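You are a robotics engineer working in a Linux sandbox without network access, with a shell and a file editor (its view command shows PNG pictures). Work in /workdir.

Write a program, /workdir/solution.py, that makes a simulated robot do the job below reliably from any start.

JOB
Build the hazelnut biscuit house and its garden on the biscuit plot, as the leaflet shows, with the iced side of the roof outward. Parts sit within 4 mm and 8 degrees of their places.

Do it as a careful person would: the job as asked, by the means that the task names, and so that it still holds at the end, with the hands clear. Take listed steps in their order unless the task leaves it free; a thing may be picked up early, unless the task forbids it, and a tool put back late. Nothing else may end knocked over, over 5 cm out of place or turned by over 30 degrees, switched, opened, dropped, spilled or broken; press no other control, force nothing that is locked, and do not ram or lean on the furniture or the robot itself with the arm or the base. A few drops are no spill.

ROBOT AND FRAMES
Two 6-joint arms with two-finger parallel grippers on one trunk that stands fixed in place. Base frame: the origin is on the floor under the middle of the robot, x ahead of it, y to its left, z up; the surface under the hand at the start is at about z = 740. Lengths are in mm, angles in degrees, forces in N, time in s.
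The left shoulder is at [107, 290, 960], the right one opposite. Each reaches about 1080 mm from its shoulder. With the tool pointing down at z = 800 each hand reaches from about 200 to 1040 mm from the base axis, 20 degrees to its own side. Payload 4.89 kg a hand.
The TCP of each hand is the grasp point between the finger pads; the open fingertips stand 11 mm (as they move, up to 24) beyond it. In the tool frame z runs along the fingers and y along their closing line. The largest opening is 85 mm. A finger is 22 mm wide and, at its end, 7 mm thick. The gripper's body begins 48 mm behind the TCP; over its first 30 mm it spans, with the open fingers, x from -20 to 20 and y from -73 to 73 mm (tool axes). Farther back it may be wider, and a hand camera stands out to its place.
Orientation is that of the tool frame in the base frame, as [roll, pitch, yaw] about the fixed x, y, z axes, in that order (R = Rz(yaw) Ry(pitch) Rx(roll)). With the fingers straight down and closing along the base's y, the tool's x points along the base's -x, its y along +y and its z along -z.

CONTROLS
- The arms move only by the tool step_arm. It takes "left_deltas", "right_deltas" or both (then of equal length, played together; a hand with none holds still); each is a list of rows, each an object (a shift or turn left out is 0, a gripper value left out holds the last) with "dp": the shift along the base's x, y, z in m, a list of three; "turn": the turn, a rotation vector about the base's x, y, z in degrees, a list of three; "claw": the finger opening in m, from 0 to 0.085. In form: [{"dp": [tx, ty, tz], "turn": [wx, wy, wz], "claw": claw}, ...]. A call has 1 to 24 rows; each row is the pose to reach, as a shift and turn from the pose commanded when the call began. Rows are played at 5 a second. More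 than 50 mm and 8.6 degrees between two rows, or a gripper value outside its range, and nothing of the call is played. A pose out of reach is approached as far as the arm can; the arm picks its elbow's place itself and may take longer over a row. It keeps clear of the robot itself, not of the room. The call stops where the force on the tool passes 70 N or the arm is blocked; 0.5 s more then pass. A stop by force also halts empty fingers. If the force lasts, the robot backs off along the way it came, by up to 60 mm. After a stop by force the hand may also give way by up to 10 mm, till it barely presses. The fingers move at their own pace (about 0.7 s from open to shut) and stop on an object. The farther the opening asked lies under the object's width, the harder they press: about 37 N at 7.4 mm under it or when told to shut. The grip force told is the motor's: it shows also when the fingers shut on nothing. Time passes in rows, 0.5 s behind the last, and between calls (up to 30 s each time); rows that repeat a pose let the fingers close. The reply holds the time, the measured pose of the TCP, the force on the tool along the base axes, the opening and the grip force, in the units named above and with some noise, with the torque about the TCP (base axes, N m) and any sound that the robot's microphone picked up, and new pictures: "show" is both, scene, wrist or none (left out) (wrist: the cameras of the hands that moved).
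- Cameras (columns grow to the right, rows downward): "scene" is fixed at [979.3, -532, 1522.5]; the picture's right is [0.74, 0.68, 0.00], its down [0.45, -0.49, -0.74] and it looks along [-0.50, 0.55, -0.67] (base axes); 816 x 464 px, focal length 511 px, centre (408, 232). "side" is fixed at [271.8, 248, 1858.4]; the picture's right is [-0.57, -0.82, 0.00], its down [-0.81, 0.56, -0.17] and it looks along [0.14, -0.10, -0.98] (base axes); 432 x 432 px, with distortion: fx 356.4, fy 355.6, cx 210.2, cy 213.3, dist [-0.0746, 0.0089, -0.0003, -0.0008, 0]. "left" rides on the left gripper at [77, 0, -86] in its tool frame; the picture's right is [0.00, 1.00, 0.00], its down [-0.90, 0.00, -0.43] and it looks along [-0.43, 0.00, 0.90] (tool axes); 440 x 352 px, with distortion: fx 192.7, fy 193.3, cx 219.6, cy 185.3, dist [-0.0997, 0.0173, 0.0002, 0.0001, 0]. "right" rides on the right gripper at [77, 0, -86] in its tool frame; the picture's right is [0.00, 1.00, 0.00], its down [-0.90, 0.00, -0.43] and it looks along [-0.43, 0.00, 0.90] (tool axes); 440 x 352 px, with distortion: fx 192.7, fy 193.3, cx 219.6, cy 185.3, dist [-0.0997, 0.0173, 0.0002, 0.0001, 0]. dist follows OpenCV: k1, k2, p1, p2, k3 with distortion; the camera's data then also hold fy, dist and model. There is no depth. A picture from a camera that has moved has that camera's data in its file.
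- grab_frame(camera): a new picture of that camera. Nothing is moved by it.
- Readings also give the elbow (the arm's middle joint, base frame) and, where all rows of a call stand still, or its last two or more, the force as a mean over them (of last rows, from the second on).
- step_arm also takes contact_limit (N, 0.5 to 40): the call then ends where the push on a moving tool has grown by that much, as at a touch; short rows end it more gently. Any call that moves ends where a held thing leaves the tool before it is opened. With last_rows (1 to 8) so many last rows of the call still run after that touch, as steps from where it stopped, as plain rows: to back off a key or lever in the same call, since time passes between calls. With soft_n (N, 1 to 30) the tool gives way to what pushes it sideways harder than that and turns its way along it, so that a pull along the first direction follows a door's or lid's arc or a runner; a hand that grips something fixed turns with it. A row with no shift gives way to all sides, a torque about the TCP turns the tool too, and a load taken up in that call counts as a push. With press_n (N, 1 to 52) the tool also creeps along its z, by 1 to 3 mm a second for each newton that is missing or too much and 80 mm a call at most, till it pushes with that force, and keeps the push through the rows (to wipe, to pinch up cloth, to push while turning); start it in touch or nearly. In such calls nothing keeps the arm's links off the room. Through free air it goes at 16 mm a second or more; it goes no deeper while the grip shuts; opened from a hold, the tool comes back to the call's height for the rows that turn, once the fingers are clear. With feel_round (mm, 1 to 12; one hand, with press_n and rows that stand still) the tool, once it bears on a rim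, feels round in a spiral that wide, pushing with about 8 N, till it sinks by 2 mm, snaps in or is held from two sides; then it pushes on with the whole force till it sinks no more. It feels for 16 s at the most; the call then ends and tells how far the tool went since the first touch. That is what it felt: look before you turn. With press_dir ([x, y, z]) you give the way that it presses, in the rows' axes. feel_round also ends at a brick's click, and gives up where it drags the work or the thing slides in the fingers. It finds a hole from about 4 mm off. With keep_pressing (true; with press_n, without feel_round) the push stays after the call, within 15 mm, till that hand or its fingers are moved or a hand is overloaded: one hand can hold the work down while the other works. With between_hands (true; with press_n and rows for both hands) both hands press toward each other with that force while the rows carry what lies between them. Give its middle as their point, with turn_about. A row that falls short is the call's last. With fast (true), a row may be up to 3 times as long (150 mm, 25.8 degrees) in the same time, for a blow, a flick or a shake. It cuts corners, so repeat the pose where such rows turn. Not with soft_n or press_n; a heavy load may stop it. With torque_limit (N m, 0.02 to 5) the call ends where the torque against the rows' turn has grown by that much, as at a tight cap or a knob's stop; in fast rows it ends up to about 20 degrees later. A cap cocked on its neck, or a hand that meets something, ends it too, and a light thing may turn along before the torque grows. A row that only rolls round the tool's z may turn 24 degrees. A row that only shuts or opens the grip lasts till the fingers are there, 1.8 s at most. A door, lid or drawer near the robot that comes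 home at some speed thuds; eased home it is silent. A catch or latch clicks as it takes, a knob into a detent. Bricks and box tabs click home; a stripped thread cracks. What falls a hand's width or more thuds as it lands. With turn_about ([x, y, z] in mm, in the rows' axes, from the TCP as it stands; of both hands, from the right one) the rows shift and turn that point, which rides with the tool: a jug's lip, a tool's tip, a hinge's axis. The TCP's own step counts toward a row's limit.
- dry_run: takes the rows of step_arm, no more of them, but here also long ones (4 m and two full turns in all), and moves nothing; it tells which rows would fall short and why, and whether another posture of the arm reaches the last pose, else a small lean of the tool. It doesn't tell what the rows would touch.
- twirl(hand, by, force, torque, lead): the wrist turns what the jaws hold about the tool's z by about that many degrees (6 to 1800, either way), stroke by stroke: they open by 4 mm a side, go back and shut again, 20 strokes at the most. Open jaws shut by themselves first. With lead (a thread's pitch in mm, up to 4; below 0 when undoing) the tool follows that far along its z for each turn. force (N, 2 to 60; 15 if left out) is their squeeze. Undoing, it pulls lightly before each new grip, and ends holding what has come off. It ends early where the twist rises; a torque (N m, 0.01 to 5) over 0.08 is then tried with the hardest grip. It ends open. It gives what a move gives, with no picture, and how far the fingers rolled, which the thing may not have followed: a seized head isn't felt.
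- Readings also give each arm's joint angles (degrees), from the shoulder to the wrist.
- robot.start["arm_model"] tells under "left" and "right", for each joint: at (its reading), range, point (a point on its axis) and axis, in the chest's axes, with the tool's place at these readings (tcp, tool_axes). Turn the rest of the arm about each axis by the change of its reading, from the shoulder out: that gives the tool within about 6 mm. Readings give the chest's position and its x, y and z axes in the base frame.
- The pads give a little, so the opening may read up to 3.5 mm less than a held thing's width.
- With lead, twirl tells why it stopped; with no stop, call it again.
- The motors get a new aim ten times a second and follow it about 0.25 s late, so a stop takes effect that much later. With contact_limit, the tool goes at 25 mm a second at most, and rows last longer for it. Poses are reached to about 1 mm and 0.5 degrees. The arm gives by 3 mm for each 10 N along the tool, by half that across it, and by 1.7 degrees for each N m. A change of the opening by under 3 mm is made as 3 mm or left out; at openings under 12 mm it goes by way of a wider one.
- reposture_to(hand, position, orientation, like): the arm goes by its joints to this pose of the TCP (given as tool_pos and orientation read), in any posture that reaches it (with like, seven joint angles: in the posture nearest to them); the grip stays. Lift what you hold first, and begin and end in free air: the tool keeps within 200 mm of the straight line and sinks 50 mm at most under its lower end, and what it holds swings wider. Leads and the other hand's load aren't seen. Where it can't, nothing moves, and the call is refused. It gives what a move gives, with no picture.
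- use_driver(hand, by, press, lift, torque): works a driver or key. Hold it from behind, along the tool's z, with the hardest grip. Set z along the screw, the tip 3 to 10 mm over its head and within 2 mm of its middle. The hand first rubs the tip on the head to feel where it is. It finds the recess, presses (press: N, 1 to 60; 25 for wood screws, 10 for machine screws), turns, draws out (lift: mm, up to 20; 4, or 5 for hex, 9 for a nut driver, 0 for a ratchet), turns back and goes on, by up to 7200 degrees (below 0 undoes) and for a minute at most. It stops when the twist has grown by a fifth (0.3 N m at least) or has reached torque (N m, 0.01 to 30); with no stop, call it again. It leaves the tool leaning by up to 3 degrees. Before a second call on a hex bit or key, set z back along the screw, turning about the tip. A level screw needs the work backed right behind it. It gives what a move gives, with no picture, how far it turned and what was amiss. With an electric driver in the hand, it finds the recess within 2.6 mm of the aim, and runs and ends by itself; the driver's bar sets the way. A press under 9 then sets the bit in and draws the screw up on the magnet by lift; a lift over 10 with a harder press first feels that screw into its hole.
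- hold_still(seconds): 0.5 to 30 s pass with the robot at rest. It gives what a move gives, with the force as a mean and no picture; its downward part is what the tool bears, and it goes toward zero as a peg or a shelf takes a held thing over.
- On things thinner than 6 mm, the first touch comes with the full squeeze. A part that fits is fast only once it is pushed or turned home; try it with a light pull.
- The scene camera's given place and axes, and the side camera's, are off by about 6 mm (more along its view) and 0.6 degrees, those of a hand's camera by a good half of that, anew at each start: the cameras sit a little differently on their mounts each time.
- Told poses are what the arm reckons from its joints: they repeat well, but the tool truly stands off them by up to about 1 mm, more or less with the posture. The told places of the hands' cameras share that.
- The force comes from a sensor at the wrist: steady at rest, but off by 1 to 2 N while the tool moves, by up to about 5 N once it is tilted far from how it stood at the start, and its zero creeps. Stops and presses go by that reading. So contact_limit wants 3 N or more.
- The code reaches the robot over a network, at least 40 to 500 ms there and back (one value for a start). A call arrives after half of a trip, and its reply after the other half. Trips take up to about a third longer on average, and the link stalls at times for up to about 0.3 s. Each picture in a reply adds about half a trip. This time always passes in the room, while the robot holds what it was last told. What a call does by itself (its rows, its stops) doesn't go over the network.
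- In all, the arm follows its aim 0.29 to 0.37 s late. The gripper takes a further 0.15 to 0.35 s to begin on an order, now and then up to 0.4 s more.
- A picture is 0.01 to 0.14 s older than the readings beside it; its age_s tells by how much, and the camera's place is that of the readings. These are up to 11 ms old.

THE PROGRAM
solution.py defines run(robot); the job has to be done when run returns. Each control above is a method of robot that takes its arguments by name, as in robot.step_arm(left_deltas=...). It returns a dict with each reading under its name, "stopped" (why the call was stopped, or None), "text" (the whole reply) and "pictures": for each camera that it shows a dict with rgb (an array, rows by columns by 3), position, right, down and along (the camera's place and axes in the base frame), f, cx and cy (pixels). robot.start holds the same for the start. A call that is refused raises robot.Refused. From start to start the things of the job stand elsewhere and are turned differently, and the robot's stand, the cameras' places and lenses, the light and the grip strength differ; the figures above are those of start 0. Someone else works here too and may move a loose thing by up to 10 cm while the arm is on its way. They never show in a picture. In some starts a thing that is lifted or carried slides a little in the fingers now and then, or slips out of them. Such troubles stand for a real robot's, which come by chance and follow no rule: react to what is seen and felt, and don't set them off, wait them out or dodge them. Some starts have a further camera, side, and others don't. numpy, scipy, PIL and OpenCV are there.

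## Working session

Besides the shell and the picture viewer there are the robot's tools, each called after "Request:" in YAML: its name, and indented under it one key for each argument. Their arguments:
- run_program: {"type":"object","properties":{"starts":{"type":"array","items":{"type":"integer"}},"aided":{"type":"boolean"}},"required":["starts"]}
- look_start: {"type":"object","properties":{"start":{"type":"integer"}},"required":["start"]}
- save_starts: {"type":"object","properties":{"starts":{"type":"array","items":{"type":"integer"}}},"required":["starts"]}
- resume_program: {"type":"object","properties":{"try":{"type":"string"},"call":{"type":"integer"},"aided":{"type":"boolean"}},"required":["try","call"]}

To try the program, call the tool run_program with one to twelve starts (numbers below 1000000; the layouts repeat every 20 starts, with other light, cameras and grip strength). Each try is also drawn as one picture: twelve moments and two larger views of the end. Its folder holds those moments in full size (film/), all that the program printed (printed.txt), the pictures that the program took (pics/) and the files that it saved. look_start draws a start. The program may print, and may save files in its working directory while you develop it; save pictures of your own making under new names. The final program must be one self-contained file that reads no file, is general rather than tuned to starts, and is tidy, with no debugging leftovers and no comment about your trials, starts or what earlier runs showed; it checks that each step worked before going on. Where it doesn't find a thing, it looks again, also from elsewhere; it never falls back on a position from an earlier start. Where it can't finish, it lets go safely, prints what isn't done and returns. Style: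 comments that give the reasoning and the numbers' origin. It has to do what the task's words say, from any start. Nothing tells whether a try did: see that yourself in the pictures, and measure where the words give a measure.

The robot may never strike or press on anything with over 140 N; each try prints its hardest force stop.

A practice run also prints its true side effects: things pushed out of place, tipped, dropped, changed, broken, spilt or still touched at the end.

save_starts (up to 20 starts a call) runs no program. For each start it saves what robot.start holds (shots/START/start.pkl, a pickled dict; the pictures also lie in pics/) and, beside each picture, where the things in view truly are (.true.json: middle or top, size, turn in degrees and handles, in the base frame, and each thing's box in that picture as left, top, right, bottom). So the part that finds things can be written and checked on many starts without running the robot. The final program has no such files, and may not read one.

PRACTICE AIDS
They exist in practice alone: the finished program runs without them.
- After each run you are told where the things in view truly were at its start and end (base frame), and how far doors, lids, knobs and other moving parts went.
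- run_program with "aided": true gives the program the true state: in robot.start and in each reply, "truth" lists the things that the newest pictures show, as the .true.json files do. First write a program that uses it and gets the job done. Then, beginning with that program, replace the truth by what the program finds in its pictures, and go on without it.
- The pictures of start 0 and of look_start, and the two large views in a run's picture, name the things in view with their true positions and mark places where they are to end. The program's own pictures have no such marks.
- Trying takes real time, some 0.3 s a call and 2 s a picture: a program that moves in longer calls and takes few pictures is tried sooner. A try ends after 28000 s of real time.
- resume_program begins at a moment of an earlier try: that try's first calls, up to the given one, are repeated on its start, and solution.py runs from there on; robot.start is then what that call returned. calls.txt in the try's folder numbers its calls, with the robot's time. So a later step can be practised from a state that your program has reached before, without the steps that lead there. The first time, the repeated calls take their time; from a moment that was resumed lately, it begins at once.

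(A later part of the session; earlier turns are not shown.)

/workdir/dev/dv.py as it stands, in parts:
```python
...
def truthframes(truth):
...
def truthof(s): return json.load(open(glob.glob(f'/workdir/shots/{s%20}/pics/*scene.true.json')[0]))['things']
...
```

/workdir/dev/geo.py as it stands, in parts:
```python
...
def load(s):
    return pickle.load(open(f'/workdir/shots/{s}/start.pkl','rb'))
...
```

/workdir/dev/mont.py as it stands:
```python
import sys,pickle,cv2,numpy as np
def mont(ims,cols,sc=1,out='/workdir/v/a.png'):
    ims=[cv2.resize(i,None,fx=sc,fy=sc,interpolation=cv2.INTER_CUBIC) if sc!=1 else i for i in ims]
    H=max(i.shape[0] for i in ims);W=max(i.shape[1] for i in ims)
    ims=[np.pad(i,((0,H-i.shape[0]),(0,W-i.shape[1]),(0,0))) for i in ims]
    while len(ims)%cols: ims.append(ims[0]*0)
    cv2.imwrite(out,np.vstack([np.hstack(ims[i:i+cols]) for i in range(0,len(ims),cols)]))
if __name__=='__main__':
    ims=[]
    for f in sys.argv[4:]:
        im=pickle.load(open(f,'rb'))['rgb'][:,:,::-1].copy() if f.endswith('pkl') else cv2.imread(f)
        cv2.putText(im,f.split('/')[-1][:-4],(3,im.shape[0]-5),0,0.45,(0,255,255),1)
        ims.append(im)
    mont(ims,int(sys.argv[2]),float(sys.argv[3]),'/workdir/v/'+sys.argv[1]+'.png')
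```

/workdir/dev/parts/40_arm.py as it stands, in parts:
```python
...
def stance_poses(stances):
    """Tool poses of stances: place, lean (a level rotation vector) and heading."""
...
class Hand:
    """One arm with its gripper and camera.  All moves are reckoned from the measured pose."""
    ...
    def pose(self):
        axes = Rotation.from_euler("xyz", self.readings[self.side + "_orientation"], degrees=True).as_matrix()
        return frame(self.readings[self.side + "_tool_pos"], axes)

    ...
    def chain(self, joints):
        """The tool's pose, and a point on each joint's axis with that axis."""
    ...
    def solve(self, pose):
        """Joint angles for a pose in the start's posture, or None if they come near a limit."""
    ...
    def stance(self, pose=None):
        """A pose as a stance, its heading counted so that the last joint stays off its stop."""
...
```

```bash
cd /workdir; cat dev/parts/40_arm.py dev/parts/50_plan.py; cat dev/dv.py
```

```text
# ----------------------------------------------------------------------------- the arms

DOWN = frame(axes=np.diag([-1.0, 1.0, -1.0]))
CAMERA = frame((77, 0, -86), np.array([[0, 1, 0], [-0.9026, 0, -0.4306], [-0.4306, 0, 0.9026]]).T)
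ROW_TIME = 0.2
TURN_SPEED = 40.0       # degrees a second, just under the 8.6 that a row may turn


class Trouble(Exception):
    """A step went wrong in a way that looking and trying again may mend."""


class Dropped(Trouble):
    pass


def stance_poses(stances):
    """Tool poses of stances: place, lean (a level rotation vector) and heading."""
    stances = np.atleast_2d(stances)
    zero = np.zeros(len(stances))
    spin = (Rotation.from_rotvec(np.c_[stances[:, 3:5], zero], degrees=True)
            * Rotation.from_rotvec(np.c_[zero, zero, stances[:, 5]], degrees=True))
    poses = np.tile(np.eye(4), (len(stances), 1, 1))
    poses[:, :3, :3], poses[:, :3, 3] = spin.as_matrix() @ DOWN[:3, :3], stances[:, :3]
    return poses


def paced(stances, speed):
    """Rows along a line of stances: easing in and out, and slow at bends, which the arm would cut."""
    def lengths(line):
        steps = np.diff(line, axis=0)
        spin = np.linalg.norm(steps[:, 3:5], axis=1) + abs(steps[:, 5])
        return steps, np.maximum(np.linalg.norm(steps[:, :3], axis=1), spin * speed / TURN_SPEED)

    def resampled(line, marks, at):
        return np.array([np.interp(at, marks, column) for column in line.T]).T

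    stances = np.asarray(stances, float)
    run = np.append(0, np.cumsum(lengths(stances)[1] + 1e-6))
    dense = resampled(stances, run, np.linspace(0, run[-1], int(run[-1] / 3) + 3))
    steps, length = lengths(dense)
    heading = steps[:, :3] / np.maximum(length, 1e-6)[:, None]
    bend = np.linalg.norm(np.diff(heading, axis=0), axis=1)
    limit = np.minimum(speed, np.r_[30, 60 / np.maximum(bend, 1e-3), 30])
    run = np.append(0, np.cumsum(length))
    limit = np.sqrt(np.min(limit[None] ** 2 + 2 * 500 * abs(run[:, None] - run[None]), axis=1))
    time = np.append(0, np.cumsum(2 * length / (limit[1:] + limit[:-1]) + 1e-9))
    return list(stance_poses(resampled(dense, time, np.linspace(0, time[-1], int(time[-1] / ROW_TIME) + 2)[1:])))


class Hand:
    """One arm with its gripper and camera.  All moves are reckoned from the measured pose."""

    def __init__(self, robot, side, readings):
        self.robot, self.side, self.readings = robot, side, readings
        self.sign = 1 if side == "left" else -1
        self.mount, self.tint = np.eye(4), (0.0, 0.0)
        self.load = None                            # the held part, posed in the tool frame
        self.least_width = 0.0
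        model = robot.start["arm_model"][side]
        self.real = [k for k, axis in enumerate(model["axis"]) if any(axis)]
        self.at, self.ranges, self.pivots, self.axes = (
            np.array(model[key], float)[self.real] for key in ("at", "range", "point", "axis"))
        self.chest = frame(readings["chest position"], np.array(readings["chest axes"], float).T)
        self.tool = frame(model["tcp"], np.array(model["tool_axes"], float).T)

    @property
    def pose(self):
        axes = Rotation.from_euler("xyz", self.readings[self.side + "_orientation"], degrees=True).as_matrix()
        return frame(self.readings[self.side + "_tool_pos"], axes)

    @property
    def opening(self):
        return self.readings[self.side + "_gripper_width"]

    @property
    def squeeze(self):
        return self.readings[self.side + "_gripper_force"]

    @property
    def joints(self):
        return np.array(self.readings[self.side + "_joint angles"], float)[self.real]

    def chain(self, joints):
        """The tool's pose, and a point on each joint's axis with that axis."""
        pose, pivots, axes = self.chest, [], []
        for pivot, axis, angle in zip(self.pivots, self.axes, joints - self.at):
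            pivots.append(carry(pose, pivot))
            axes.append(pose[:3, :3] @ axis)
            spin = turn(*(axis * angle))
            pose = pose @ frame(pivot - spin[:3, :3] @ pivot, spin[:3, :3])
        return pose @ self.tool, np.array(pivots), np.array(axes)

    def solve(self, pose):
        """Joint angles for a pose in the start's posture, or None if they come near a limit."""
        joints = self.at.copy()
        for _ in range(30):
            tool, pivots, axes = self.chain(joints)
            spin = cv2.Rodrigues(pose[:3, :3] @ tool[:3, :3].T)[0].ravel()
            miss = np.append((pose[:3, 3] - tool[:3, 3]) / 300, spin)
            if abs(miss).max() < 0.004:
                joints[5] = (joints[5] + 180) % 360 - 180
                inside = (joints > self.ranges[:, 0] + 8).all() and (joints < self.ranges[:, 1] - 8).all()
                # The arm is unsteady with the elbow stretched or the wrist's axes in line.
                return joints if inside and 20 < joints[2] < 145 and 22 < abs(joints[4]) < 158 else None
            slopes = np.hstack([np.cross(axes, tool[:3, 3] - pivots) / 300, axes]).T
            step = np.degrees(np.linalg.solve(slopes.T @ slopes + 1e-3 * np.eye(6), slopes.T @ miss))
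            joints = joints + step / max(1.0, abs(step[:5]).max() / 25, abs(step[5]) / 60)
        return None

    def links(self, joints):
        """Points along the arm from the elbow to the gripper; the links are about 50 mm in radius."""
        tool, pivots, _ = self.chain(joints)
        corners = [*pivots[2:5], pivots[5] - 100 * tool[:3, 2], pivots[5]]
        return np.vstack([np.linspace(a, b, int(np.linalg.norm(b - a) / 35) + 2)
                          for a, b in zip(corners, corners[1:])])

    def stance(self, pose=None):
        """A pose as a stance, its heading counted so that the last joint stays off its stop."""
        joints = self.joints if pose is None else self.solve(pose)
        if joints is None:
            raise Trouble("out of reach")
        pose = self.pose if pose is None else pose
        axis = np.cross([0, 0, 1], -pose[:3, 2])
        lean = unit(axis) * np.degrees(np.arctan2(np.linalg.norm(axis), -pose[2, 2]))
        level = turn(*-lean) @ pose @ DOWN
        heading, near = np.degrees(np.arctan2(level[1, 0], level[0, 0])), self.sign * (joints[5] - joints[0])
        return np.r_[pose[:3, 3], lean[:2], near + (heading - near + 180) % 360 - 180]

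    def follow(self, poses, claw=None, **options):
        """Plays rows; False if a touch or an overload ended them."""
        for first in range(0, len(poses), 24):
            rows = []
            for pose in poses[first:first + 24]:
                by, spin = between(self.pose, pose)
                rows.append({"dp": (by / 1000).tolist(), "turn": spin.tolist()})
                if claw is not None:
                    rows[-1]["claw"] = float(claw) / 1000
            self.readings.update(self.robot.step_arm(**{self.side + "_deltas": rows}, **options))
            stopped = self.readings["stopped"]
            if self.load is not None and ("left the tool" in str(stopped) or self.opening < self.least_width):
                kind, self.load = self.load.kind, None
                raise Dropped(f"the {kind} slipped out of the fingers")
            if stopped:
                return False
        return True

    def along(self, stances, speed, claw=None):
        rows = paced(stances, speed)
        if not self.follow(rows + rows[-1:], claw):
            raise Trouble("the arm was stopped on its way")
        if np.linalg.norm(between(self.pose, rows[-1])[0]) > 6:
            raise Trouble("the arm fell short")

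    def straight(self, *poses, speed=100.0, claw=None):
        self.along([self.stance()] + [self.stance(pose) for pose in poses], speed, claw)

    def feel(self, goal, speed=10.0, limit=4.0):
        """Goes straight toward a pose till it touches something; True if it got there untouched.

        A stop takes 0.3 s and the arm pushes back with 3.3 N a millimetre, so each 10 mm/s
        may add 10 N to the limit.
        """
        start = self.pose
        by, spin = between(start, goal)
        count = int(max(np.linalg.norm(by) / (speed * ROW_TIME), np.linalg.norm(spin) / 2)) + 1
        rows = [moved(start, by * k / count, spin * k / count) for k in range(1, count + 1)]
        for first in range(0, count, 24):
            if not self.follow(rows[first:first + 24], contact_limit=limit):
                return False
        return True

    def fingers(self, claw):
        if self.load is not None and claw > self.opening:
            self.load = None
        self.follow([self.pose] * 2, claw)

    def view(self, picture=None):
        picture = picture or self.robot.grab_frame(camera=self.side)["pictures"][self.side]
        return View(picture, self.mount, [(self.pose, self.opening)], self.tint)


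def viewpoint(target, distance, heading=0.0, lean=(0, 0), above=18.0):
    """The tool pose that has a target in the clear upper part of its camera's picture."""
    pose = stance_poses([0, 0, 0, *lean, heading])[0]
    sight = carry(pose @ CAMERA @ turn(above), [0, 0, distance])
    return moved(pose, np.asarray(target) - sight)


# ----------------------------------------------------------------------------- keeping clear

def gripper_points(opening):
    """Points on the edges of the hand's boxes, about 9 mm apart."""
    points = []
    for least, most in gripper_boxes(opening):
        axes = [np.linspace(a, b, int((b - a) / 9) + 2) for a, b in zip(least, most)]
        lattice = grid(*axes)
        points.append(lattice[((lattice == least) | (lattice == most)).sum(1) >= 2])
    return np.vstack(points)


class Obstacles:
    """What stands on the table, for testing poses and for planning ways over it."""

    CELL = 3.0
    CORNER = np.array([0.0, -900.0])

    def __init__(self, bodies, table):
        self.bodies, self.table = bodies, table
        self.points = np.vstack([carry(b.pose, b.shape.points) for b in bodies])

    def clearance(self, tool, opening):
        """The least gap between the hand and anything else, up to 20 mm; below 0 they overlap."""
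        boxes = gripper_boxes(opening)
        corners = carry(tool, np.vstack([grid(*zip(*corners)) for corners in boxes]))
        gap = min(20.0, corners[:, 2].min() - self.table)
        local = carry(inverse(tool), self.points)
        local = local[(abs(local - (22, 0, -62)) < (100, 90, 108)).all(1)]
        if len(local):
            outside = np.maximum(boxes[:, :1] - local, local - boxes[:, 1:])
            gap = min(gap, (np.linalg.norm(np.maximum(outside, 0), axis=2) + np.minimum(outside.max(2), 0)).min())
        for body in self.bodies:
            if np.linalg.norm(body.centre - tool[:3, 3]) < body.shape.radius + 130:
                gap = min(gap, body.distance(corners).min())
        return float(gap)

    def arm_clear(self, links):
        low = links[links[:, 2] < self.points[:, 2].max() + 65]
        return not len(low) or (low[:, 2].min() > self.table + 70
                                and np.linalg.norm(low[:, None] - self.points[::3], axis=2).min() > 65)

    def cells(self, points):
        index = ((points[..., :2] - self.CORNER) / self.CELL).astype(int)
        return np.clip(index[..., 0], 0, 399), np.clip(index[..., 1], 0, 599)

    def heights(self, margin):
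        """The height of the highest thing within a margin of each place."""
        heights = np.full((400, 600), self.table, np.float32)
        points = np.vstack([self.points] + [carry(b.pose, b.shape.core) for b in self.bodies])
        for body in self.bodies:
            if body.shape.radius > 150:             # boards: their points lie too far apart to cover them
                top = carry(body.pose, np.c_[body.shape.loops[0], np.full(4, body.shape.high)] @ body.shape.axes.T)
                if np.ptp(top[:, 2]) < 5:
                    cv2.fillConvexPoly(heights, np.c_[self.cells(top)[::-1]].astype(np.int32), float(top[:, 2].max()))
        np.maximum.at(heights, self.cells(points), points[:, 2])
        size = 2 * round(margin / self.CELL) + 1
        return cv2.dilate(heights, cv2.getStructuringElement(cv2.MORPH_ELLIPSE, (size, size)))

    def over(self, stances, cloud, heights, gap):
        """The stances raised till a cloud of tool points clears the heights, climbing 1 in 1 at most."""
        poses = stance_poses(stances)
        points = cloud @ np.swapaxes(poses[:, :3, :3], 1, 2) + poses[:, None, :3, 3]
        need = stances[:, 2] + np.maximum((heights[self.cells(points)] + gap - points[..., 2]).max(1), 0)
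        steps = np.diff(stances, axis=0)
        run = np.append(0, np.cumsum(np.linalg.norm(steps[:, :2], axis=1) + np.linalg.norm(steps[:, 3:], axis=1) / 2))
        raised = stances.copy()
        raised[:, 2] = (need[None] - abs(run[:, None] - run[None])).max(1)
        return raised, points + (raised - stances)[:, None, :3]

    def free_way(self, start, goal, opening):
        """A way for an empty hand: straight, and 20 mm over everything."""
        count = int(np.linalg.norm(goal[:2] - start[:2]) / 8 + np.linalg.norm(goal[3:] - start[3:]) / 4) + 2
        raised, _ = self.over(np.linspace(start, goal, count), gripper_points(opening), self.heights(15), 20)
        return np.vstack([start, raised, goal])

    def low_way(self, start, goal, load, opening, safe):
        """A way for a hand with a part: short and low, over the boards and not over other parts.

        A part that slips out then only topples where it can be picked up again.  `safe` is
        the outline of the boards; the table ends soon beyond it on the robot's side.
        """
        own = thinned(carry(load.pose, load.shape.points), 150)
        cloud, heights = np.vstack([own, gripper_points(opening)]), self.heights(8)
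        crowd = self.heights(24) > self.table + 32
        inside = np.zeros(heights.shape, np.uint8)
        cv2.fillConvexPoly(inside, cv2.convexHull(np.c_[self.cells(safe)[::-1]].astype(np.int32)), 1)
        hazard = 2.0 * crowd + 4 * np.exp(-cv2.distanceTransform(inside, cv2.DIST_L2, 3) * self.CELL / 25)

        def way(corners, turning, count):
            run = np.append(0, np.cumsum(np.linalg.norm(np.diff(corners, axis=0), axis=1) + 1e-3))
            share = np.linspace(0, 1, count)
            turned = np.clip((share - turning[0]) / (turning[1] - turning[0]), 0, 1)
            stances = start + turned[:, None] * (goal - start)
            stances[:, :2] = np.array([np.interp(share * run[-1], run, c) for c in corners.T]).T
            stances[1:-1, 2] = self.table
            return self.over(stances, cloud, heights, 9)

        def cost(choice):
            stances, points = way(*choice, 36)
            steps, points = np.diff(stances, axis=0), points[1:, :len(own)]
            time = np.maximum(np.linalg.norm(steps[:, :3], axis=1), 4 * np.linalg.norm(steps[:, 3:], axis=1))
            risk = 1 + (points[..., 2].min(1) - self.table) / 40 + hazard[self.cells(points)].mean(1)
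            return time @ risk + (stances[0, 2] - start[2] + stances[-1, 2] - goal[2]) * risk.max()

        lane = unit(stance_poses(start)[0, :2, 0])
        lane *= np.sign(lane @ (goal - start)[:2])
        exits = [start[:2] + lane * length for length in (0, 70, 140, 210)]
        entries = [goal[:2]] + [goal[:2] + offset for radius in (80, 170) for offset in ring(0, 0, radius, 8)]
        ways = [np.array([start[:2], a, b, goal[:2]]) for a in exits for b in entries]
        ways = sorted(ways, key=lambda corners: cost((corners, (0.3, 0.9))))[:8]
        best = min(itertools.product(ways, [(0, 1), (0.3, 0.9), (0.2, 0.6), (0.5, 1), (0, 0.4)]), key=cost)
        return np.vstack([start, way(*best, 140)[0], goal])


# ----------------------------------------------------------------------------- grasps

SHUT_TIP = fingertip(7)


class Grasp:
    """A hold on a part: `pose` is the tool's pose in the part's frame."""

    def __init__(self, pose, width, merit):
        self.pose, self.width, self.merit = pose, width, merit


def from_top(level, offset=0.0, lean=0.0):
    """The tool pose that pinches a standing part by its faces, with the tips at a level."""
    return shift(offset, 0, level) @ turn(y=lean) @ DOWN @ shift(z=-SHUT_TIP)


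# Levels of the fingertips on each part, the deepest and so the firmest first.
TIP_LEVELS = {"wall": (28, 35, 42), "doorway gable": (80, 87, 94), "window gable": (80, 87, 94),
              "door": (12, 19, 26), "foot": (8, 15), "crown": (49, 52), "fence": (6, 12), "post": (12, 20),
              "chimney": (88, 95, 102)}
WIDTHS = {"post": 12.0, "roll": 12.0, "chimney": 18.0}


def placing_grasps(kind, shallow):
    """The holds by which a part can be put in its place."""
    width = WIDTHS.get(kind, 7.0)
    if kind == "roll":                              # the tips must stay over the roof's edges
        return [Grasp(turn(y=-90) @ from_top(-4), width, 0)]
    if kind == "roof":                              # only one face is iced, so the camera's side is a choice
        return [Grasp(from_top(48.5 - (16 if shallow else 30)) @ turn(z=flip), width, 0) for flip in (0, 180)]
    return [Grasp(from_top(level, 0, lean), width, -rank - abs(lean) / 6)
            for rank, level in enumerate(TIP_LEVELS[kind])
            for lean in ((0, -12, 12, -22, 22) if kind == "door" else (0,))]


def symmetries(body):
    """The turns that leave a part as it was."""
    if body.kind == "roof":
        return [np.eye(4), turn(y=180)]
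    if body.kind == "roll":                         # of its many, those two that have its x upmost
        up = body.pose[2, :3]
        upright = turn(z=np.degrees(np.arctan2(-up[1], -up[0])))
        return [upright, upright @ turn(180)]
    return [turn(z=angle) for angle in range(0, 360, {"post": 45, "chimney": 90}.get(body.kind, 180))]


# ----------------------------------------------------------------------------- the leaflet's steps

class Step:
    """A part's place on the plot, and how it gets there.

    It goes in along `way_out`, first touching `entry` mm from `release`, where it is let go.
    """

    def __init__(self, name, kind, place, entry=9.0, way_out=(0, 0, 1), release=None):
        self.name, self.kind, self.place, self.entry = name, kind, place, entry
        self.way_out = unit(np.array(way_out, float))
        self.release = place if release is None else release


def roof_step(name, side, last):
    """A roof panel lies on the gables' 45 degree edges, its iced face (+y) outward.

    The last one has no room for a finger under its top edge.  It is set on the pegs with
    that edge 16 mm up (10.5 degrees about the gables' eave corners) and then let down.
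    """
    place = shift(side * 35.5, 15, 84.5) @ turn(z=-90 * side) @ turn(45) @ shift(y=3.5)
    tipped = place @ shift(0, -3.5, -39.1) @ turn(-10.5) @ shift(0, 3.5, 40.3)
    return Step(name, "roof", place, 6.0 if last else 12.0, (side, 0, 1), tipped if last else None)


LENGTHWISE = turn(z=90)
STEPS = [
    Step("left wall", "wall", shift(-48, 15) @ LENGTHWISE), Step("right wall", "wall", shift(48, 15) @ LENGTHWISE),
    Step("doorway gable", "doorway gable", shift(0, -31), 65), Step("window gable", "window gable", shift(0, 61), 65),
    Step("door", "door", shift(-20, -51) @ LENGTHWISE),
    roof_step("left roof panel", -1, False), roof_step("right roof panel", 1, True),
    Step("ridge roll", "roll", shift(0, 15, 126) @ turn(90), 0, release=shift(0, 15, 129) @ turn(90)),
    Step("chimney", "chimney", shift(32, 100)),
    Step("left fir foot", "foot", shift(-112, 60)), Step("right fir foot", "foot", shift(112, 60)),
    Step("left fir crown", "crown", shift(-112, 60) @ LENGTHWISE, 46),
    Step("right fir crown", "crown", shift(112, 60) @ LENGTHWISE, 46),
    Step("left side fence", "fence", shift(-132, -35) @ LENGTHWISE),
    Step("right side fence", "fence", shift(132, -35) @ LENGTHWISE),
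    Step("left front fence", "fence", shift(-85, -100)), Step("right front fence", "fence", shift(85, -100)),
    Step("left gate post", "post", shift(-26, -100)), Step("right gate post", "post", shift(26, -100))]

import sys,glob,pickle,json,time
import numpy as np, cv2
np.set_printoptions(precision=2,suppress=True,linewidth=170)
_src=''.join(open(f).read() for f in sorted(glob.glob('/workdir/dev/parts/*.py')))
exec(compile(_src,'/workdir/dev/all.py','exec'))
open('/workdir/dev/all.py','w').write(_src)
sys.path.insert(0,'/workdir/dev')
from mont import mont
def L(f): return pickle.load(open(f if f.startswith('/') else '/workdir/runs/'+f+'.pkl','rb'))
def toolpose(r,h): return frame(r[h+'_tool_pos'],Rotation.from_euler('xyz',r[h+'_orientation'],degrees=True).as_matrix())
def oldview(f,mounts=None):
    p=L(f); r=p['reading']
    h=min(('left','right'),key=lambda h:np.linalg.norm(carry(toolpose(r,h),[77,0,-86])-p['position']))
    v=View(p,np.eye(4) if mounts is None else mounts[h],[(toolpose(r,h),r[h+'_gripper_width'])]); v.hand=h; v.reading=r; v.truth=p.get('truth')
    return v
def canvas(v,sc=3,mask=False):
    im=np.clip(v.rgb,0,255).astype(np.uint8)[:,:,::-1].copy()
    if mask: im[v.clear<.5,0]=140
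    return cv2.resize(im,None,fx=sc,fy=sc,interpolation=cv2.INTER_CUBIC)
def dots(im,uv,sc=3,col=(255,0,0),r=1):
    for u in uv:
        if abs(u).max()<2000: cv2.circle(im,tuple(int(x) for x in np.round(((u+.5)*sc-.5)*16)),r*16,col,-1,cv2.LINE_AA,4)
def wire(im,v,b,others=(),sc=3,col=(255,0,0)):
    P=carry(b.pose,b.shape.points); o=v.pose[:3,3]; d=P-o; n=np.linalg.norm(d,axis=1)
    dep,_=first_hits([b]+[x for x in others if x is not b],o,d/n[:,None])
    dots(im,v.project(P[dep>n-2]),sc,col)
def rect(v,T,ur,vr,S=5,g=10):
    a,b=np.meshgrid(np.arange(ur[0],ur[1],1/S),np.arange(vr[1],vr[0],-1/S))
    m=v.project(carry(T,np.stack([a,b,0*a],-1))).astype(np.float32)
    im=cv2.remap(np.clip(v.rgb,0,255).astype(np.uint8)[:,:,::-1],m,None,cv2.INTER_LANCZOS4)
    if g:
        ov=im.copy()
        for x in range(int(np.ceil(ur[0]/g))*g,ur[1],g): cv2.line(ov,(int((x-ur[0])*S),0),(int((x-ur[0])*S),im.shape[0]),(255,0,0),1)
        for y in range(int(np.ceil(vr[0]/g))*g,vr[1],g): cv2.line(ov,(0,int((vr[1]-y)*S)),(im.shape[1],int((vr[1]-y)*S)),(255,0,0),1)
        im=cv2.addWeighted(im,.7,ov,.3,0)
        for x in range(int(np.ceil(ur[0]/(2*g)))*2*g,ur[1],2*g): cv2.putText(im,str(x),(int((x-ur[0])*S)+2,12),0,.4,(0,0,255))
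        for y in range(int(np.ceil(vr[0]/(2*g)))*2*g,vr[1],2*g): cv2.putText(im,str(y),(2,int((vr[1]-y)*S)-2),0,.4,(0,0,255))
    return im
def truthframes(truth):
    g=lambda n:sorted([np.array(t['centre']) for t in truth if t['name']==n],key=lambda c:c[0])
    w=g('biscuit wall')[0];gw=g('window gable')[0]
    ya=np.degrees(np.arctan2(gw[1]-w[1],gw[0]-w[0])); ca=(w+gw)/2
    cr=g('fir tree crown'); po=g('gate post')
    cc=(cr[0]+cr[1])/2
    d=cc-po[0]; yb=np.degrees(np.arctan2(d[1],d[0])-np.arctan2(-80,255))
    pl=[t for t in truth if t['name']=='biscuit plot'][0]
    return shift(*pl['centre'][:2],760)@turn(z=pl['yaw']),shift(ca[0],ca[1],748)@turn(z=ya),shift(cc[0],cc[1],748)@turn(z=yb)@shift(-127.5)
def truthof(s): return json.load(open(glob.glob(f'/workdir/shots/{s%20}/pics/*scene.true.json')[0]))['things']
def rackparts(A,B):
    S=lambda x,y,z: shift(x,y,z)@turn(z=-90)
    a=[('wall',S(-127.5,0,9)),('wall',S(-76.5,0,9)),('roof',S(-25.5,0,48.5)),('roof',S(25.5,0,48.5)),('doorway gable',S(76.5,0,0)),('window gable',S(127.5,0,0)),('chimney',S(97,-102,9))]
    b=[('roll',shift(-127.5,-32,16)@turn(90)),('door',S(-76.5,-35,9)),('post',S(-127.5,80,9)),('post',S(-76.5,80,9))]+[(k,S(x,y,z)) for k,x,z in (('fence',-25.5,9),('fence',25.5,9),('foot',76.5,9),('crown',127.5,0)) for y in (-50,50)]
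    return [part(k,A@T) for k,T in a],[part(k,B@T) for k,T in b]
def pixrays(v,step=1):
    H,W=v.rgb.shape[:2]; uv=grid(np.arange(0,H,step),np.arange(0,W,step))[:,::-1]
    K=np.array([[v.focal[0],0,v.middle[0]],[0,v.focal[1],v.middle[1]],[0,0,1]])
    n=cv2.undistortPointsIter(np.ascontiguousarray(uv).reshape(-1,1,2),K,v.distortion,None,None,(3,30,1e-9)).reshape(-1,2)
    return unit(np.c_[n,np.ones(len(n))])@v.pose[:3,:3].T,(len(range(0,H,step)),len(range(0,W,step)))
```

```bash
cd /workdir; cat solution.py | head -150; ls runs; ls runs/009_start8 | head -30; ls v | tail -30
```

```text
import sys, os
exec(open('/workdir/dev/lib.py').read())
def run(robot):
    b=Bot(robot)
    tr=robot.start['truth']
    A,ya,B,yb=racks(tr)
    c=np.array([t['centre'] for t in tr if t['name']=='biscuit plot'][0]); c[2]=760
    park={'left':[430,420,1080],'right':[430,-420,1080]}
    for h in park: b.go(h,park[h],DOWN)
    for h,o in (('right','left'),('left','right')):
        for k,(yaw,tilt,roll,dist) in enumerate([(0,0,0,290),(-90,0,0,260),(0,20,0,290),(90,0,0,260)]):
            b.look(h,rz(yaw)@ry(tilt)@rx(roll)@DOWN,c,dist,up=20,hold=2); b.snap(h,f'cal_{h}_{k}')
        b.go(h,park[h],DOWN)
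    jobs=[('right','wall0',A,(-127.5,0,822)),('right','wall1',A,(-76.5,0,822)),('right','gd',A,(76.5,0,866)),('right','gw',A,(127.5,0,866)),('right','roof0',A,(-25.5,0,852)),('right','roof1',A,(25.5,0,852)),
      ('left','door',B,(-76.5,-35,802)),('left','foot0',B,(76.5,-50,804)),('left','foot1',B,(76.5,50,804)),('left','crown0',B,(127.5,-50,818)),('left','crown1',B,(127.5,50,818)),
      ('left','fence0',B,(-25.5,-50,794)),('left','fence1',B,(-25.5,50,794)),('left','fence2',B,(25.5,-50,794)),('left','fence3',B,(25.5,50,794)),('left','post0',B,(-127.5,80,804)),('left','post1',B,(-76.5,80,804))]
    def near(p,tr):
        ts=[t for t in tr if 'plot' not in t['name']]
        if not ts: return None
        t=min(ts,key=lambda t:np.linalg.norm(np.array(t['centre'])-p)); return t
    for h,name,F,q in jobs:
        o='left' if h=='right' else 'right'; sg=1 if h=='right' else -1
        p=F(*q); yaw=ya if F is A else yb
        R=rz(yaw-90)@DOWN
        b.go(h,[p[0],p[1],980],R,claw=30)
        b.go(h,p+[0,0,70],R,hold=2); pic=b.snap(h,name+'_above')
        t=near(p-[0,0,35],pic['truth'])
        off=np.array(t['centre'][:2])-p[:2]
        print(name,'t',round(b.last['clock']),'nearest',t['name'],off.round(0),t['tilt'])
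        if name!='door' and np.linalg.norm(off)>6: print('  MOVED?',[(t['name'],t['centre'],t['yaw'],t['tilt']) for t in pic['truth']]); b.go(h,[p[0],p[1],980],R); continue
        r=b.go(h,p,R,step=10,contact_limit=6)
        r=b.go(h,claw=0,hold=5)
        pg,Rg=b.pose(h)
        def state(tag):
            pic=b.snap(h,name+'_'+tag); P,Rr=b.pose(h); t=near(P+Rr[:,2]*35,pic['truth'])
            print('   ',tag,round(b.last['clock'],1),'w',b.last[h+'_gripper_width'],'F',b.last[h+'_gripper_force'],t and (t['name'],(Rr.T@(np.array(t['centre'])-P)).round(1),t['tilt']))
            if b.last[h+'_gripper_width']<2 or b.last['stopped']:
                print('    LOST',b.last['text'][:600],P); return False
            return True
        def carry():
            if not state('shut'): return
            for P in (pg+[0,0,30],[p[0],p[1],1000]):
                b.go(h,P,R,step=15)
                if b.last['stopped']: return state('lost')
            if not state('up'): return
            S=np.array([min(c[0],560),c[1],1000.])
            b.go(h,S,DOWN,hold=2)
            if b.last['stopped']: return state('lost')
            b.look(o,rx(-60*sg)@rz(90*sg)@DOWN,S-[0,0,45 if h=='right' else 25],190,up=20,hold=2); b.snap(o,name+'_show')
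            if not state('own'): return
            b.go(o,park[o],DOWN)
            b.go(h,[p[0],p[1],1000],R)
            if b.last['stopped']: return state('lost')
            b.go(h,pg+[0,0,25],R,hold=2)
            if not state('back'): return
            r=b.go(h,pg,R,step=5,contact_limit=6)
            return True
        if not carry():
            b.go(h,claw=30,hold=2); pp=b.pose(h)[0]; b.go(h,[pp[0],pp[1],1000]); pic=b.snap(h,name+'_after'); print('   after',[(t['name'],t['centre'],t['tilt']) for t in pic['truth'] if t['tilt'] not in (0,90) or name[:4] in t['name']])
            b.go(o,park[o],DOWN)
            continue
        b.go(h,claw=30,hold=3); b.go(h,[p[0],p[1],980],R)
        if name=='roof1': b.go(h,park[h],DOWN,claw=85)
002_start1
003_start1
004_start1
005_start1
006_start1
006_start21
007_start2
007_start3
007_start4
007_start5
007_start6
007_start7
008_start1
009_start10
009_start11
009_start12
009_start13
009_start14
009_start15
009_start8
009_start9
cal_left_0.pkl
cal_left_1.pkl
cal_left_2.pkl
cal_left_3.pkl
cal_right_0.pkl
cal_right_1.pkl
cal_right_2.pkl
cal_right_3.pkl
calls.txt
crown0_above.pkl
crown0_back.pkl
crown0_own.pkl
crown0_show.pkl
crown0_shut.pkl
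crown0_up.pkl
crown1_above.pkl
crown1_back.pkl
crown1_own.pkl
crown1_show.pkl
crown1_shut.pkl
crown1_up.pkl
door_above.pkl
door_back.pkl
door_own.pkl
door_show.pkl
door_shut.pkl
door_up.pkl
fence0_above.pkl
fence1_above.pkl
fence1_after.pkl
a.png
b.png
c.png
leaf0.png
leaf1.png
leaf2.png
m1.png
m2.png
```

View /workdir/start0/pics/000_scene.png

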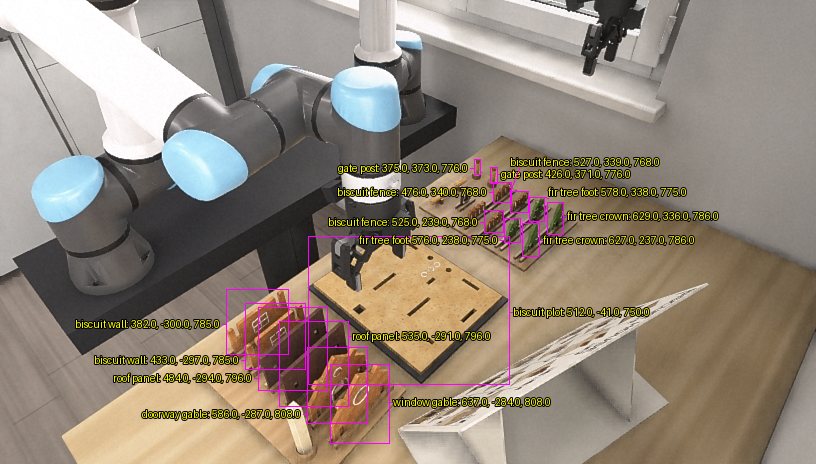

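View /workdir/v/leaf0.png

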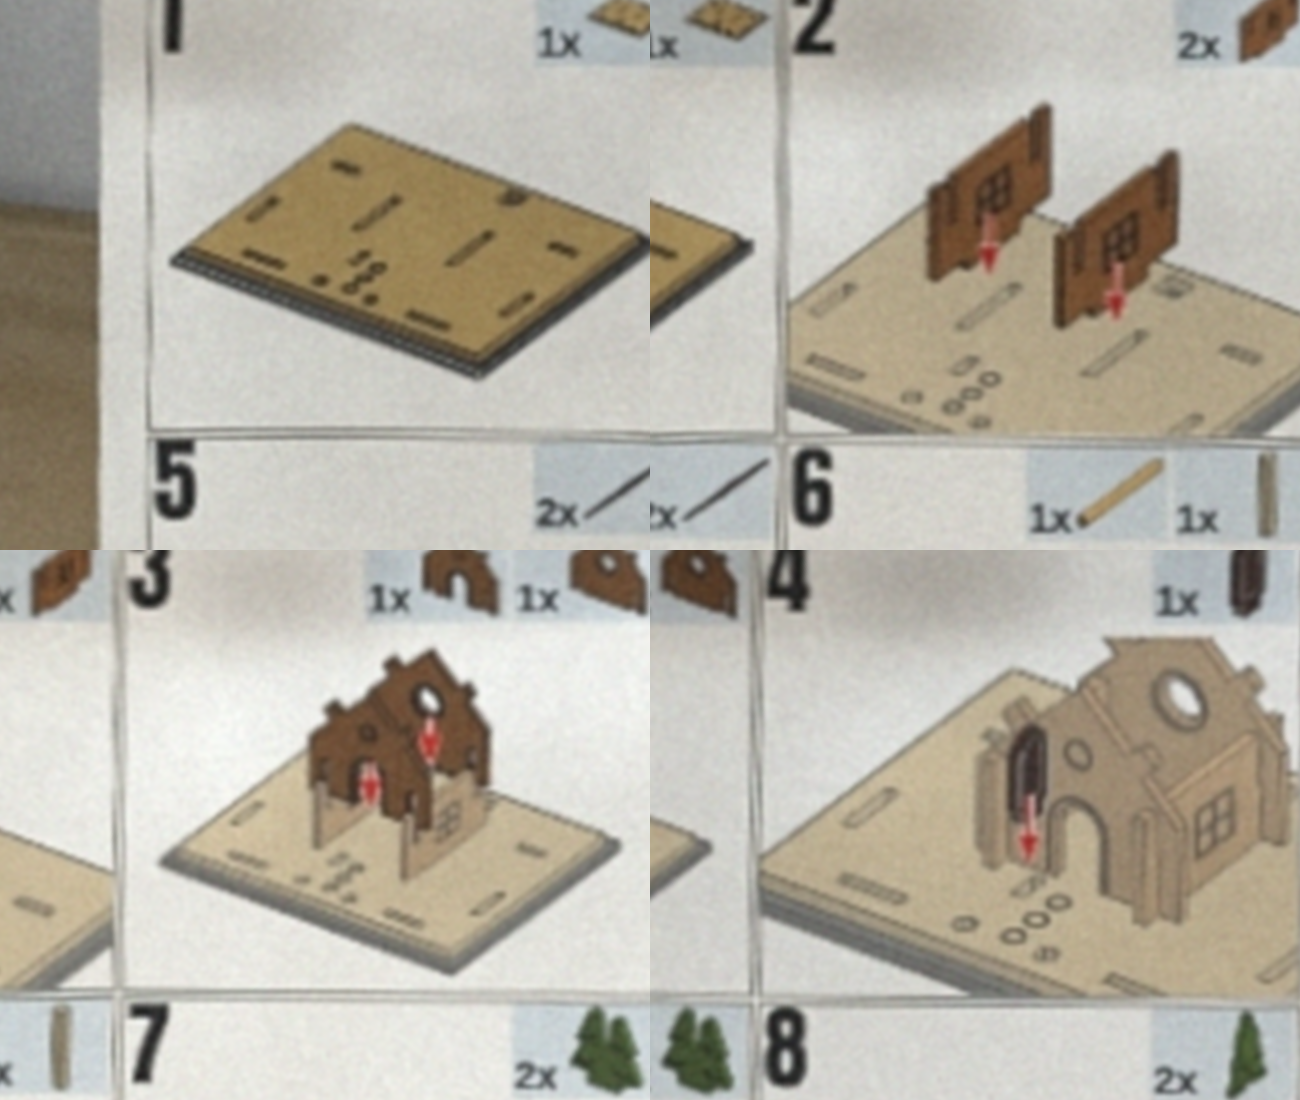

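```bash
cd /workdir; cat dev/lib.py; head -c 2500 runs/009_start8/calls.txt; python3 - <<'E'
import pickle
s=pickle.load(open('/workdir/shots/0/start.pkl','rb'))
print(s.keys()); print(s['arm_model']); print(s['text'][:3000]); print({k:list(v.keys()) for k,v in s['pictures'].items()})
E
```

```text
import numpy as np, cv2, pickle, json
from scipy.spatial.transform import Rotation as Rot
def Rm(rpy): return Rot.from_euler('xyz',rpy,degrees=True).as_matrix()
def rz(a): return Rot.from_euler('z',a,degrees=True).as_matrix()
def ry(a): return Rot.from_euler('y',a,degrees=True).as_matrix()
def rx(a): return Rot.from_euler('x',a,degrees=True).as_matrix()
DOWN=np.diag([-1.,1,-1])
CAMP=np.array([77.,0,-86])
CAMR=np.array([[0,1,0],[-.9026,0,-.4306],[-.4306,0,.9026]])  # rows right,down,along in tool
class Bot:
    def __init__(s,robot):
        s.r=robot; s.last=robot.start; s.n=0; s.log=[]
    def pose(s,h):
        return np.array(s.last[h+'_tool_pos'],float),Rm(s.last[h+'_orientation'])
    def go(s,h,p=None,R=None,claw=None,step=40,ang=8,hold=0,**kw):
        p0,R0=s.pose(h)
        if p is None: p=p0
        if R is None: R=R0
        for _ in range(10):
            p0,R0=s.pose(h)
            d=np.array(p,float)-p0; w=Rot.from_matrix(R@R0.T).as_rotvec(degrees=True)
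            n=int(max(1,np.ceil(np.linalg.norm(d)/step),np.ceil(np.linalg.norm(w)/ang)))
            rows=[]
            for i in list(range(1,n+1))+[n]*hold:
                r={'dp':list(d*i/n/1000),'turn':list(w*i/n)}
                if claw is not None: r['claw']=claw/1000
                rows.append(r)
            s.last=s.r.step_arm(**{h+'_deltas':rows[:24]},**kw)
            if s.last['stopped']: print('stopped',s.last['stopped']); break
            if len(rows)<=24: break
        return s.last
    def snap(s,cam,name=None):
        r=s.r.grab_frame(camera=cam)
        p=r['pictures'][cam]
        p=dict(p); p['reading']={k:v for k,v in s.last.items() if k not in('pictures','arm_model','text')}
        if 'truth' in r: p['truth']=r['truth']
        if name: pickle.dump(p,open(name+'.pkl','wb'))
        return p
    def look(s,h,R,target,dist,up=0,**kw):
        # put target at 'up' degrees over the camera's axis
        a=np.radians(up); v=R@(CAMR[2]*np.cos(a)-CAMR[1]*np.sin(a))
        return s.go(h,np.array(target)-v*dist-R@CAMP,R,**kw)
def racks(truth):
    g=lambda n:sorted([np.array(t['centre']) for t in truth if t['name']==n],key=lambda c:c[0])
    w=g('biscuit wall')[0];gw=g('window gable')[0]
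    ya=np.degrees(np.arctan2(gw[1]-w[1],gw[0]-w[0])); ca=(w+gw)/2
    cr=g('fir tree crown'); po=g('gate post')
    cc=(cr[0]+cr[1])/2
    d=cc-po[0]; yb=np.degrees(np.arctan2(d[1],d[0])-np.arctan2(-80,255))
    cb=cc-rz(yb)@[127.5,0,0]
    A=lambda x,y,z: np.array([ca[0],ca[1],z])+rz(ya)@[x,y,0]
    B=lambda x,y,z: np.array([cb[0],cb[1],z])+rz(yb)@[x,y,0]
    return A,ya,B,yb
def which(truth):
    P=[(512,-41),(471,86),(635,-74),(515,-68),(536,-92),(687,-68),(497,46),(518,-85),(590,32),(498,-70),(481,-22),(611,-32),(667,-44),(613,-87),(548,77),(487,-57),(613,38),(589,93),(489,23),(601,-24)]
    c=[t['centre'] for t in truth if t['name']=='biscuit plot'][0]
    return int(np.argmin(np.linalg.norm(np.array(P)-c[:2],axis=1)))
1 2.0 s step_arm
2 4.8 s step_arm
3 8.7 s step_arm
4 8.8 s grab_frame
5 12.6 s step_arm
6 12.8 s grab_frame
7 16.6 s step_arm
8 16.8 s grab_frame
9 20.6 s step_arm
10 20.8 s grab_frame
11 24.6 s step_arm
12 28.3 s step_arm
13 28.4 s grab_frame
14 32.2 s step_arm
15 32.4 s grab_frame
16 36.2 s step_arm
17 36.4 s grab_frame
18 40.2 s step_arm
19 40.4 s grab_frame
20 43.8 s step_arm
21 46.9 s step_arm
22 48.8 s step_arm
23 49.0 s grab_frame
24 52.8 s step_arm
25 55.5 s step_arm
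26 55.7 s grab_frame
27 57.0 s step_arm
28 59.9 s step_arm
29 60.1 s grab_frame
30 63.7 s step_arm
31 67.8 s step_arm
32 68.0 s grab_frame
33 68.3 s grab_frame
34 72.1 s step_arm
35 75.2 s step_arm
36 77.2 s step_arm
37 77.5 s grab_frame
38 79.5 s step_arm
39 81.8 s step_arm
40 83.5 s step_arm
41 84.8 s step_arm
42 86.6 s step_arm
43 86.8 s grab_frame
44 90.6 s step_arm
45 93.1 s step_arm
46 93.4 s grab_frame
47 94.8 s step_arm
48 97.8 s step_arm
49 98.0 s grab_frame
50 101.5 s step_arm
51 105.6 s step_arm
52 105.8 s grab_frame
53 106.1 s grab_frame
54 109.9 s step_arm
55 113.0 s step_arm
56 115.0 s step_arm
57 115.3 s grab_frame
58 117.5 s step_arm
59 119.5 s step_arm
60 121.2 s step_arm
61 122.9 s step_arm
62 124.7 s step_arm
63 124.9 s grab_frame
64 128.7 s step_arm
65 131.3 s step_arm
66 131.5 s grab_frame
67 132.9 s step_arm
68 135.2 s step_arm
69 135.4 s grab_frame
70 139.1 s step_arm
71 143.2 s step_arm
72 143.4 s grab_frame
73 143.7 s grab_frame
74 147.5 s step_arm
75 150.6 s step_arm
76 152.5 s step_arm
77 152.7 s grab_frame
78 154.9 s step_arm
79 157.0 s step_arm
80 158.5 s step_arm
81 159.8 s step_arm
82 161.4 s step_arm
83 161.6 s grab_frame
84 165.4 s step_arm
85 168.0 s step_arm
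86 168.2 s grab_frame
87 169.5 s step_arm
88 171.8 s step_arm
89 172.1 s grab_frame
90 175.7 s step_arm
91 179.8 s step_arm
92 180.0 s grab_frame
93 180.3 s grab_frame
94 184.1 s step_arm
95 187.2 s step_arm
96 188.6 s step_arm
97 188.8 s grab_frame
98 191.0 s step_arm
99 192.7 s step_arm
100 192.8 s grab_frame
101 194.0 s step_arm
102 195.7 s step_arm
103 197.4 s step_arm
104 197.6 s grab_frame
105 201.4 s step_arm
106 204.1 s step_arm
107 204.4 s grab_frame
108 205.8 s step_arm
109 208.2 s step_arm
110 208.4 s grab_frame
111 212.0 s step_arm
112 216.1 s step_arm
113 216.3 s grab_frame
114 216.6 s grab_frame
115 220.5 s step_arm
116 223.6 s step_arm
117 225.6 s step_arm
118 225.8 s grab_frame
119 228.0 s step_arm
120 230.2 s step_arm
121 231.9 s step_arm
122 233.2 s step_arm
123 234.9 s step_arm
dict_keys(['stopped', 'text', 'clock', 'left_tool_pos', 'left_orientation', 'left_force', 'left_ft_torque', 'left_gripper_width', 'left_gripper_force', 'left_joint angles', 'left_elbow', 'right_tool_pos', 'right_orientation', 'right_force', 'right_ft_torque', 'right_gripper_width', 'right_gripper_force', 'right_joint angles', 'right_elbow', 'chest position', 'chest axes', 'pictures', 'arm_model'])
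{'left': {'at': [-19.93, 2.64, 0.0, 94.96, 97.58, 90.01, -19.93], 'range': [[-170.0, 170.0], [-95.0, 112.0], [0.0, 0.0], [2.0, 164.0], [-66.0, 273.0], [-170.0, 170.0], [-175.0, 175.0]], 'point': [[60.0, 420.0, 0.0], [107.0, 290.3, 0.0], [107.0, 290.3, 0.0], [80.8, 420.1, 424.5], [446.1, 552.5, 372.7], [489.4, 433.1, 372.7], [583.3, 467.2, 272.7]], 'axis': [[0.0, 0.0, -1.0], [-0.3409, 0.9401, 0.0], [0.0, 0.0, 0.0], [-0.3409, 0.9401, 0.0], [0.3409, -0.9401, 0.0], [0.9401, 0.3409, -0.0003], [0.0004, -0.0001, 1.0]], 'slides': [False, False, False, False, False, False, False], 'tcp': [583.3, 467.2, 130.6], 'tool_axes': [[-1.0, 0.0, 0.0004], [0.0, 1.0, 0.0001], [-0.0004, 0.0001, -1.0]]}, 'right': {'at': [10.69, 12.98, 0.0, 98.18, 111.28, 89.85, 10.43], 'range': [[-170.0, 170.0], [-95.0, 112.0], [0.0, 0.0], [2.0, 164.0], [-66.0, 273.0], [-170.0, 170.0], [-175.0, 175.0]], 'point': [[60.0, -420.0, 0.0], [34.4, -284.4, 0.0], [34.4, -284.4, 0.0], [152.5, -395.4, 414.1], [511.7, -327.6, 272.7], [488.2, -202.8, 272.7], [586.6, -184.0, 172.9]], 'axis': [[0.0, 0.0, 1.0], [-0.1854, 0.9827, 0.0], [0.0, 0.0, 0.0], [-0.1854, 0.9827, 0.0], [0.1854, -0.9827, 0.0], [-0.9827, -0.1854, -0.0021], [0.0016, 0.003, -1.0]], 'slides': [False, False, False, False, False, False, False], 'tcp': [586.8, -183.6, 30.8], 'tool_axes': [[-1.0, -0.0045, -0.0016], [-0.0045, 1.0, 0.003], [0.0016, 0.003, -1.0]]}}
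clock: 0.0
left_tool_pos: [583.0, 467.6, 1090.6]
left_orientation: [-180.0, 0.0, 180.0]
left_force: [0.0, 0.0, 0.0]
left_ft_torque: [0.0, 0.0, 0.0]
left_gripper_width: 85.2
left_gripper_force: 0.1
left_joint angles: [-19.9, 2.6, 0.0, 95.0, 97.6, 90.0, -19.9]
left_elbow: [81.0, 420.0, 1385.0]
right_tool_pos: [587.0, -183.3, 990.8]
right_orientation: [179.8, 0.1, -179.7]
right_force: [0.0, 0.0, 0.0]
right_ft_torque: [0.0, 0.0, 0.0]
right_gripper_width: 85.2
right_gripper_force: 0.0
right_joint angles: [10.7, 13.0, 0.0, 98.2, 111.3, 89.8, 10.4]
right_elbow: [153.0, -395.0, 1374.0]
chest position: [0.1, 0.0, 960.1]
chest axes: [[1.0, 0.0004, 0.0], [-0.0004, 1.0, 0.0], [0.0, 0.0, 1.0]]
{'scene': ['position', 'right', 'down', 'along', 'f', 'cx', 'cy', 'age_s', 'rgb'], 'right': ['position', 'right', 'down', 'along', 'f', 'cx', 'cy', 'fy', 'dist', 'model', 'age_s', 'rgb'], 'left': ['position', 'right', 'down', 'along', 'f', 'cx', 'cy', 'fy', 'dist', 'model', 'age_s', 'rgb'], 'side': ['position', 'right', 'down', 'along', 'f', 'cx', 'cy', 'fy', 'dist', 'model', 'age_s', 'rgb']}
```

```bash
cd /workdir/dev; cat > t7.py <<'E'
from dv import *
class R: pass
zs=set()
for s in range(20):
    st=pickle.load(open(f'/workdir/shots/{s}/start.pkl','rb'))
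    tr=truthof(s); zs.add([t['centre'][2] for t in tr if 'plot' in t['name']][0])
    r=R(); r.start=st
    hs=[Hand(r,h,dict(st)) for h in ('right','left')]
    P,A,B=truthframes(tr)
    out=[]
    for h in hs:
        e=np.abs(h.chain(h.joints)[0]-h.pose).max()
        j=h.solve(stance_poses([350,h.sign*430,1100,0,0,0])[0])
        out.append((h.pose[:3,3].round(),round(e,1),None if j is None else j.round(), h.stance().round()[3:]))
    if s<4: print(s,out)
    else: print(s,hs[0].pose[:3,3].round(),hs[1].pose[:3,3].round(),B[:2,3].round(),st['chest position'])
print(zs)
E
python3 t7.py
```

```text
0 [(array([ 587., -183.,  991.]), np.float64(0.2), array([-30., -33., 119.,  86.,  90., -29.]), array([ 0., -0.,  0.])), (array([ 583.,  468., 1091.]), np.float64(0.6), array([-29., -33., 119.,  86.,  90., -29.]), array([-0.,  0.,  0.]))]
1 [(array([ 560.,    7., 1073.]), np.float64(0.8), array([-30., -33., 119.,  86.,  90., -30.]), array([-0., -0.,  0.])), (array([461., 524., 987.]), np.float64(0.5), array([-29., -33., 119.,  86.,  90., -29.]), array([-0., -0.,  0.]))]
2 [(array([ 531., -178., 1024.]), np.float64(0.4), array([-29., -33., 119.,  86.,  90., -29.]), array([-0.,  0.,  0.])), (array([ 561.,  296., 1080.]), np.float64(0.5), array([-30., -33., 119.,  86.,  90., -30.]), array([-0., -0.,  0.]))]
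3 [(array([ 546., -126., 1004.]), np.float64(0.6), array([-29., -33., 119.,  86.,  90., -29.]), array([ 0., -0.,  0.])), (array([ 511.,  231., 1090.]), np.float64(0.2), array([-30., -33., 119.,  86.,  90., -30.]), array([ 0., -0.,  0.]))]
4 [ 645. -271.  983.] [ 617.  346. 1033.] [502. 239.] [-0.1, -0.1, 960.0]
5 [ 592. -163. 1050.] [ 552.  276. 1019.] [648. 235.] [-0.0, -0.0, 960.0]
6 [ 559.  -48. 1082.] [ 531.  392. 1088.] [503. 343.] [0.0, -0.1, 960.0]
7 [ 560. -242. 1008.] [ 516.  303. 1012.] [498. 235.] [0.0, -0.1, 960.1]
8 [ 548. -117. 1050.] [ 640.  466. 1017.] [605. 344.] [0.0, -0.2, 959.8]
9 [ 546. -127. 1032.] [ 518.  215. 1080.] [498. 235.] [-0.1, 0.1, 960.1]
10 [ 557.  -62. 1054.] [ 552.  365. 1043.] [498. 285.] [-0.2, -0.0, 960.1]
11 [ 546. -127. 1039.] [ 637.  317. 1024.] [548. 285.] [-0.0, 0.0, 960.1]
12 [ 643. -152. 1044.] [676. 415. 987.] [648. 235.] [-0.2, 0.1, 959.9]
13 [ 671. -248. 1042.] [ 573.  264. 1068.] [599. 230.] [-0.1, -0.1, 959.8]
14 [ 561.    3. 1035.] [566. 431. 988.] [550. 379.] [0.0, -0.0, 960.1]
15 [ 586. -188. 1058.] [ 552.  346. 1004.] [498. 235.] [-0.1, -0.0, 959.9]
16 [ 560.  -31. 1067.] [ 594.  463. 1077.] [549. 335.] [-0.1, -0.2, 960.2]
17 [ 561.    3. 1020.] [ 561.  556. 1084.] [598. 385.] [0.0, 0.1, 959.9]
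18 [ 559.  -36. 1085.] [ 487.  354. 1052.] [548. 335.] [-0.1, -0.1, 960.0]
19 [ 663. -172.  982.] [698. 383. 990.] [548. 285.] [0.0, 0.1, 960.0]
{750.0}
```

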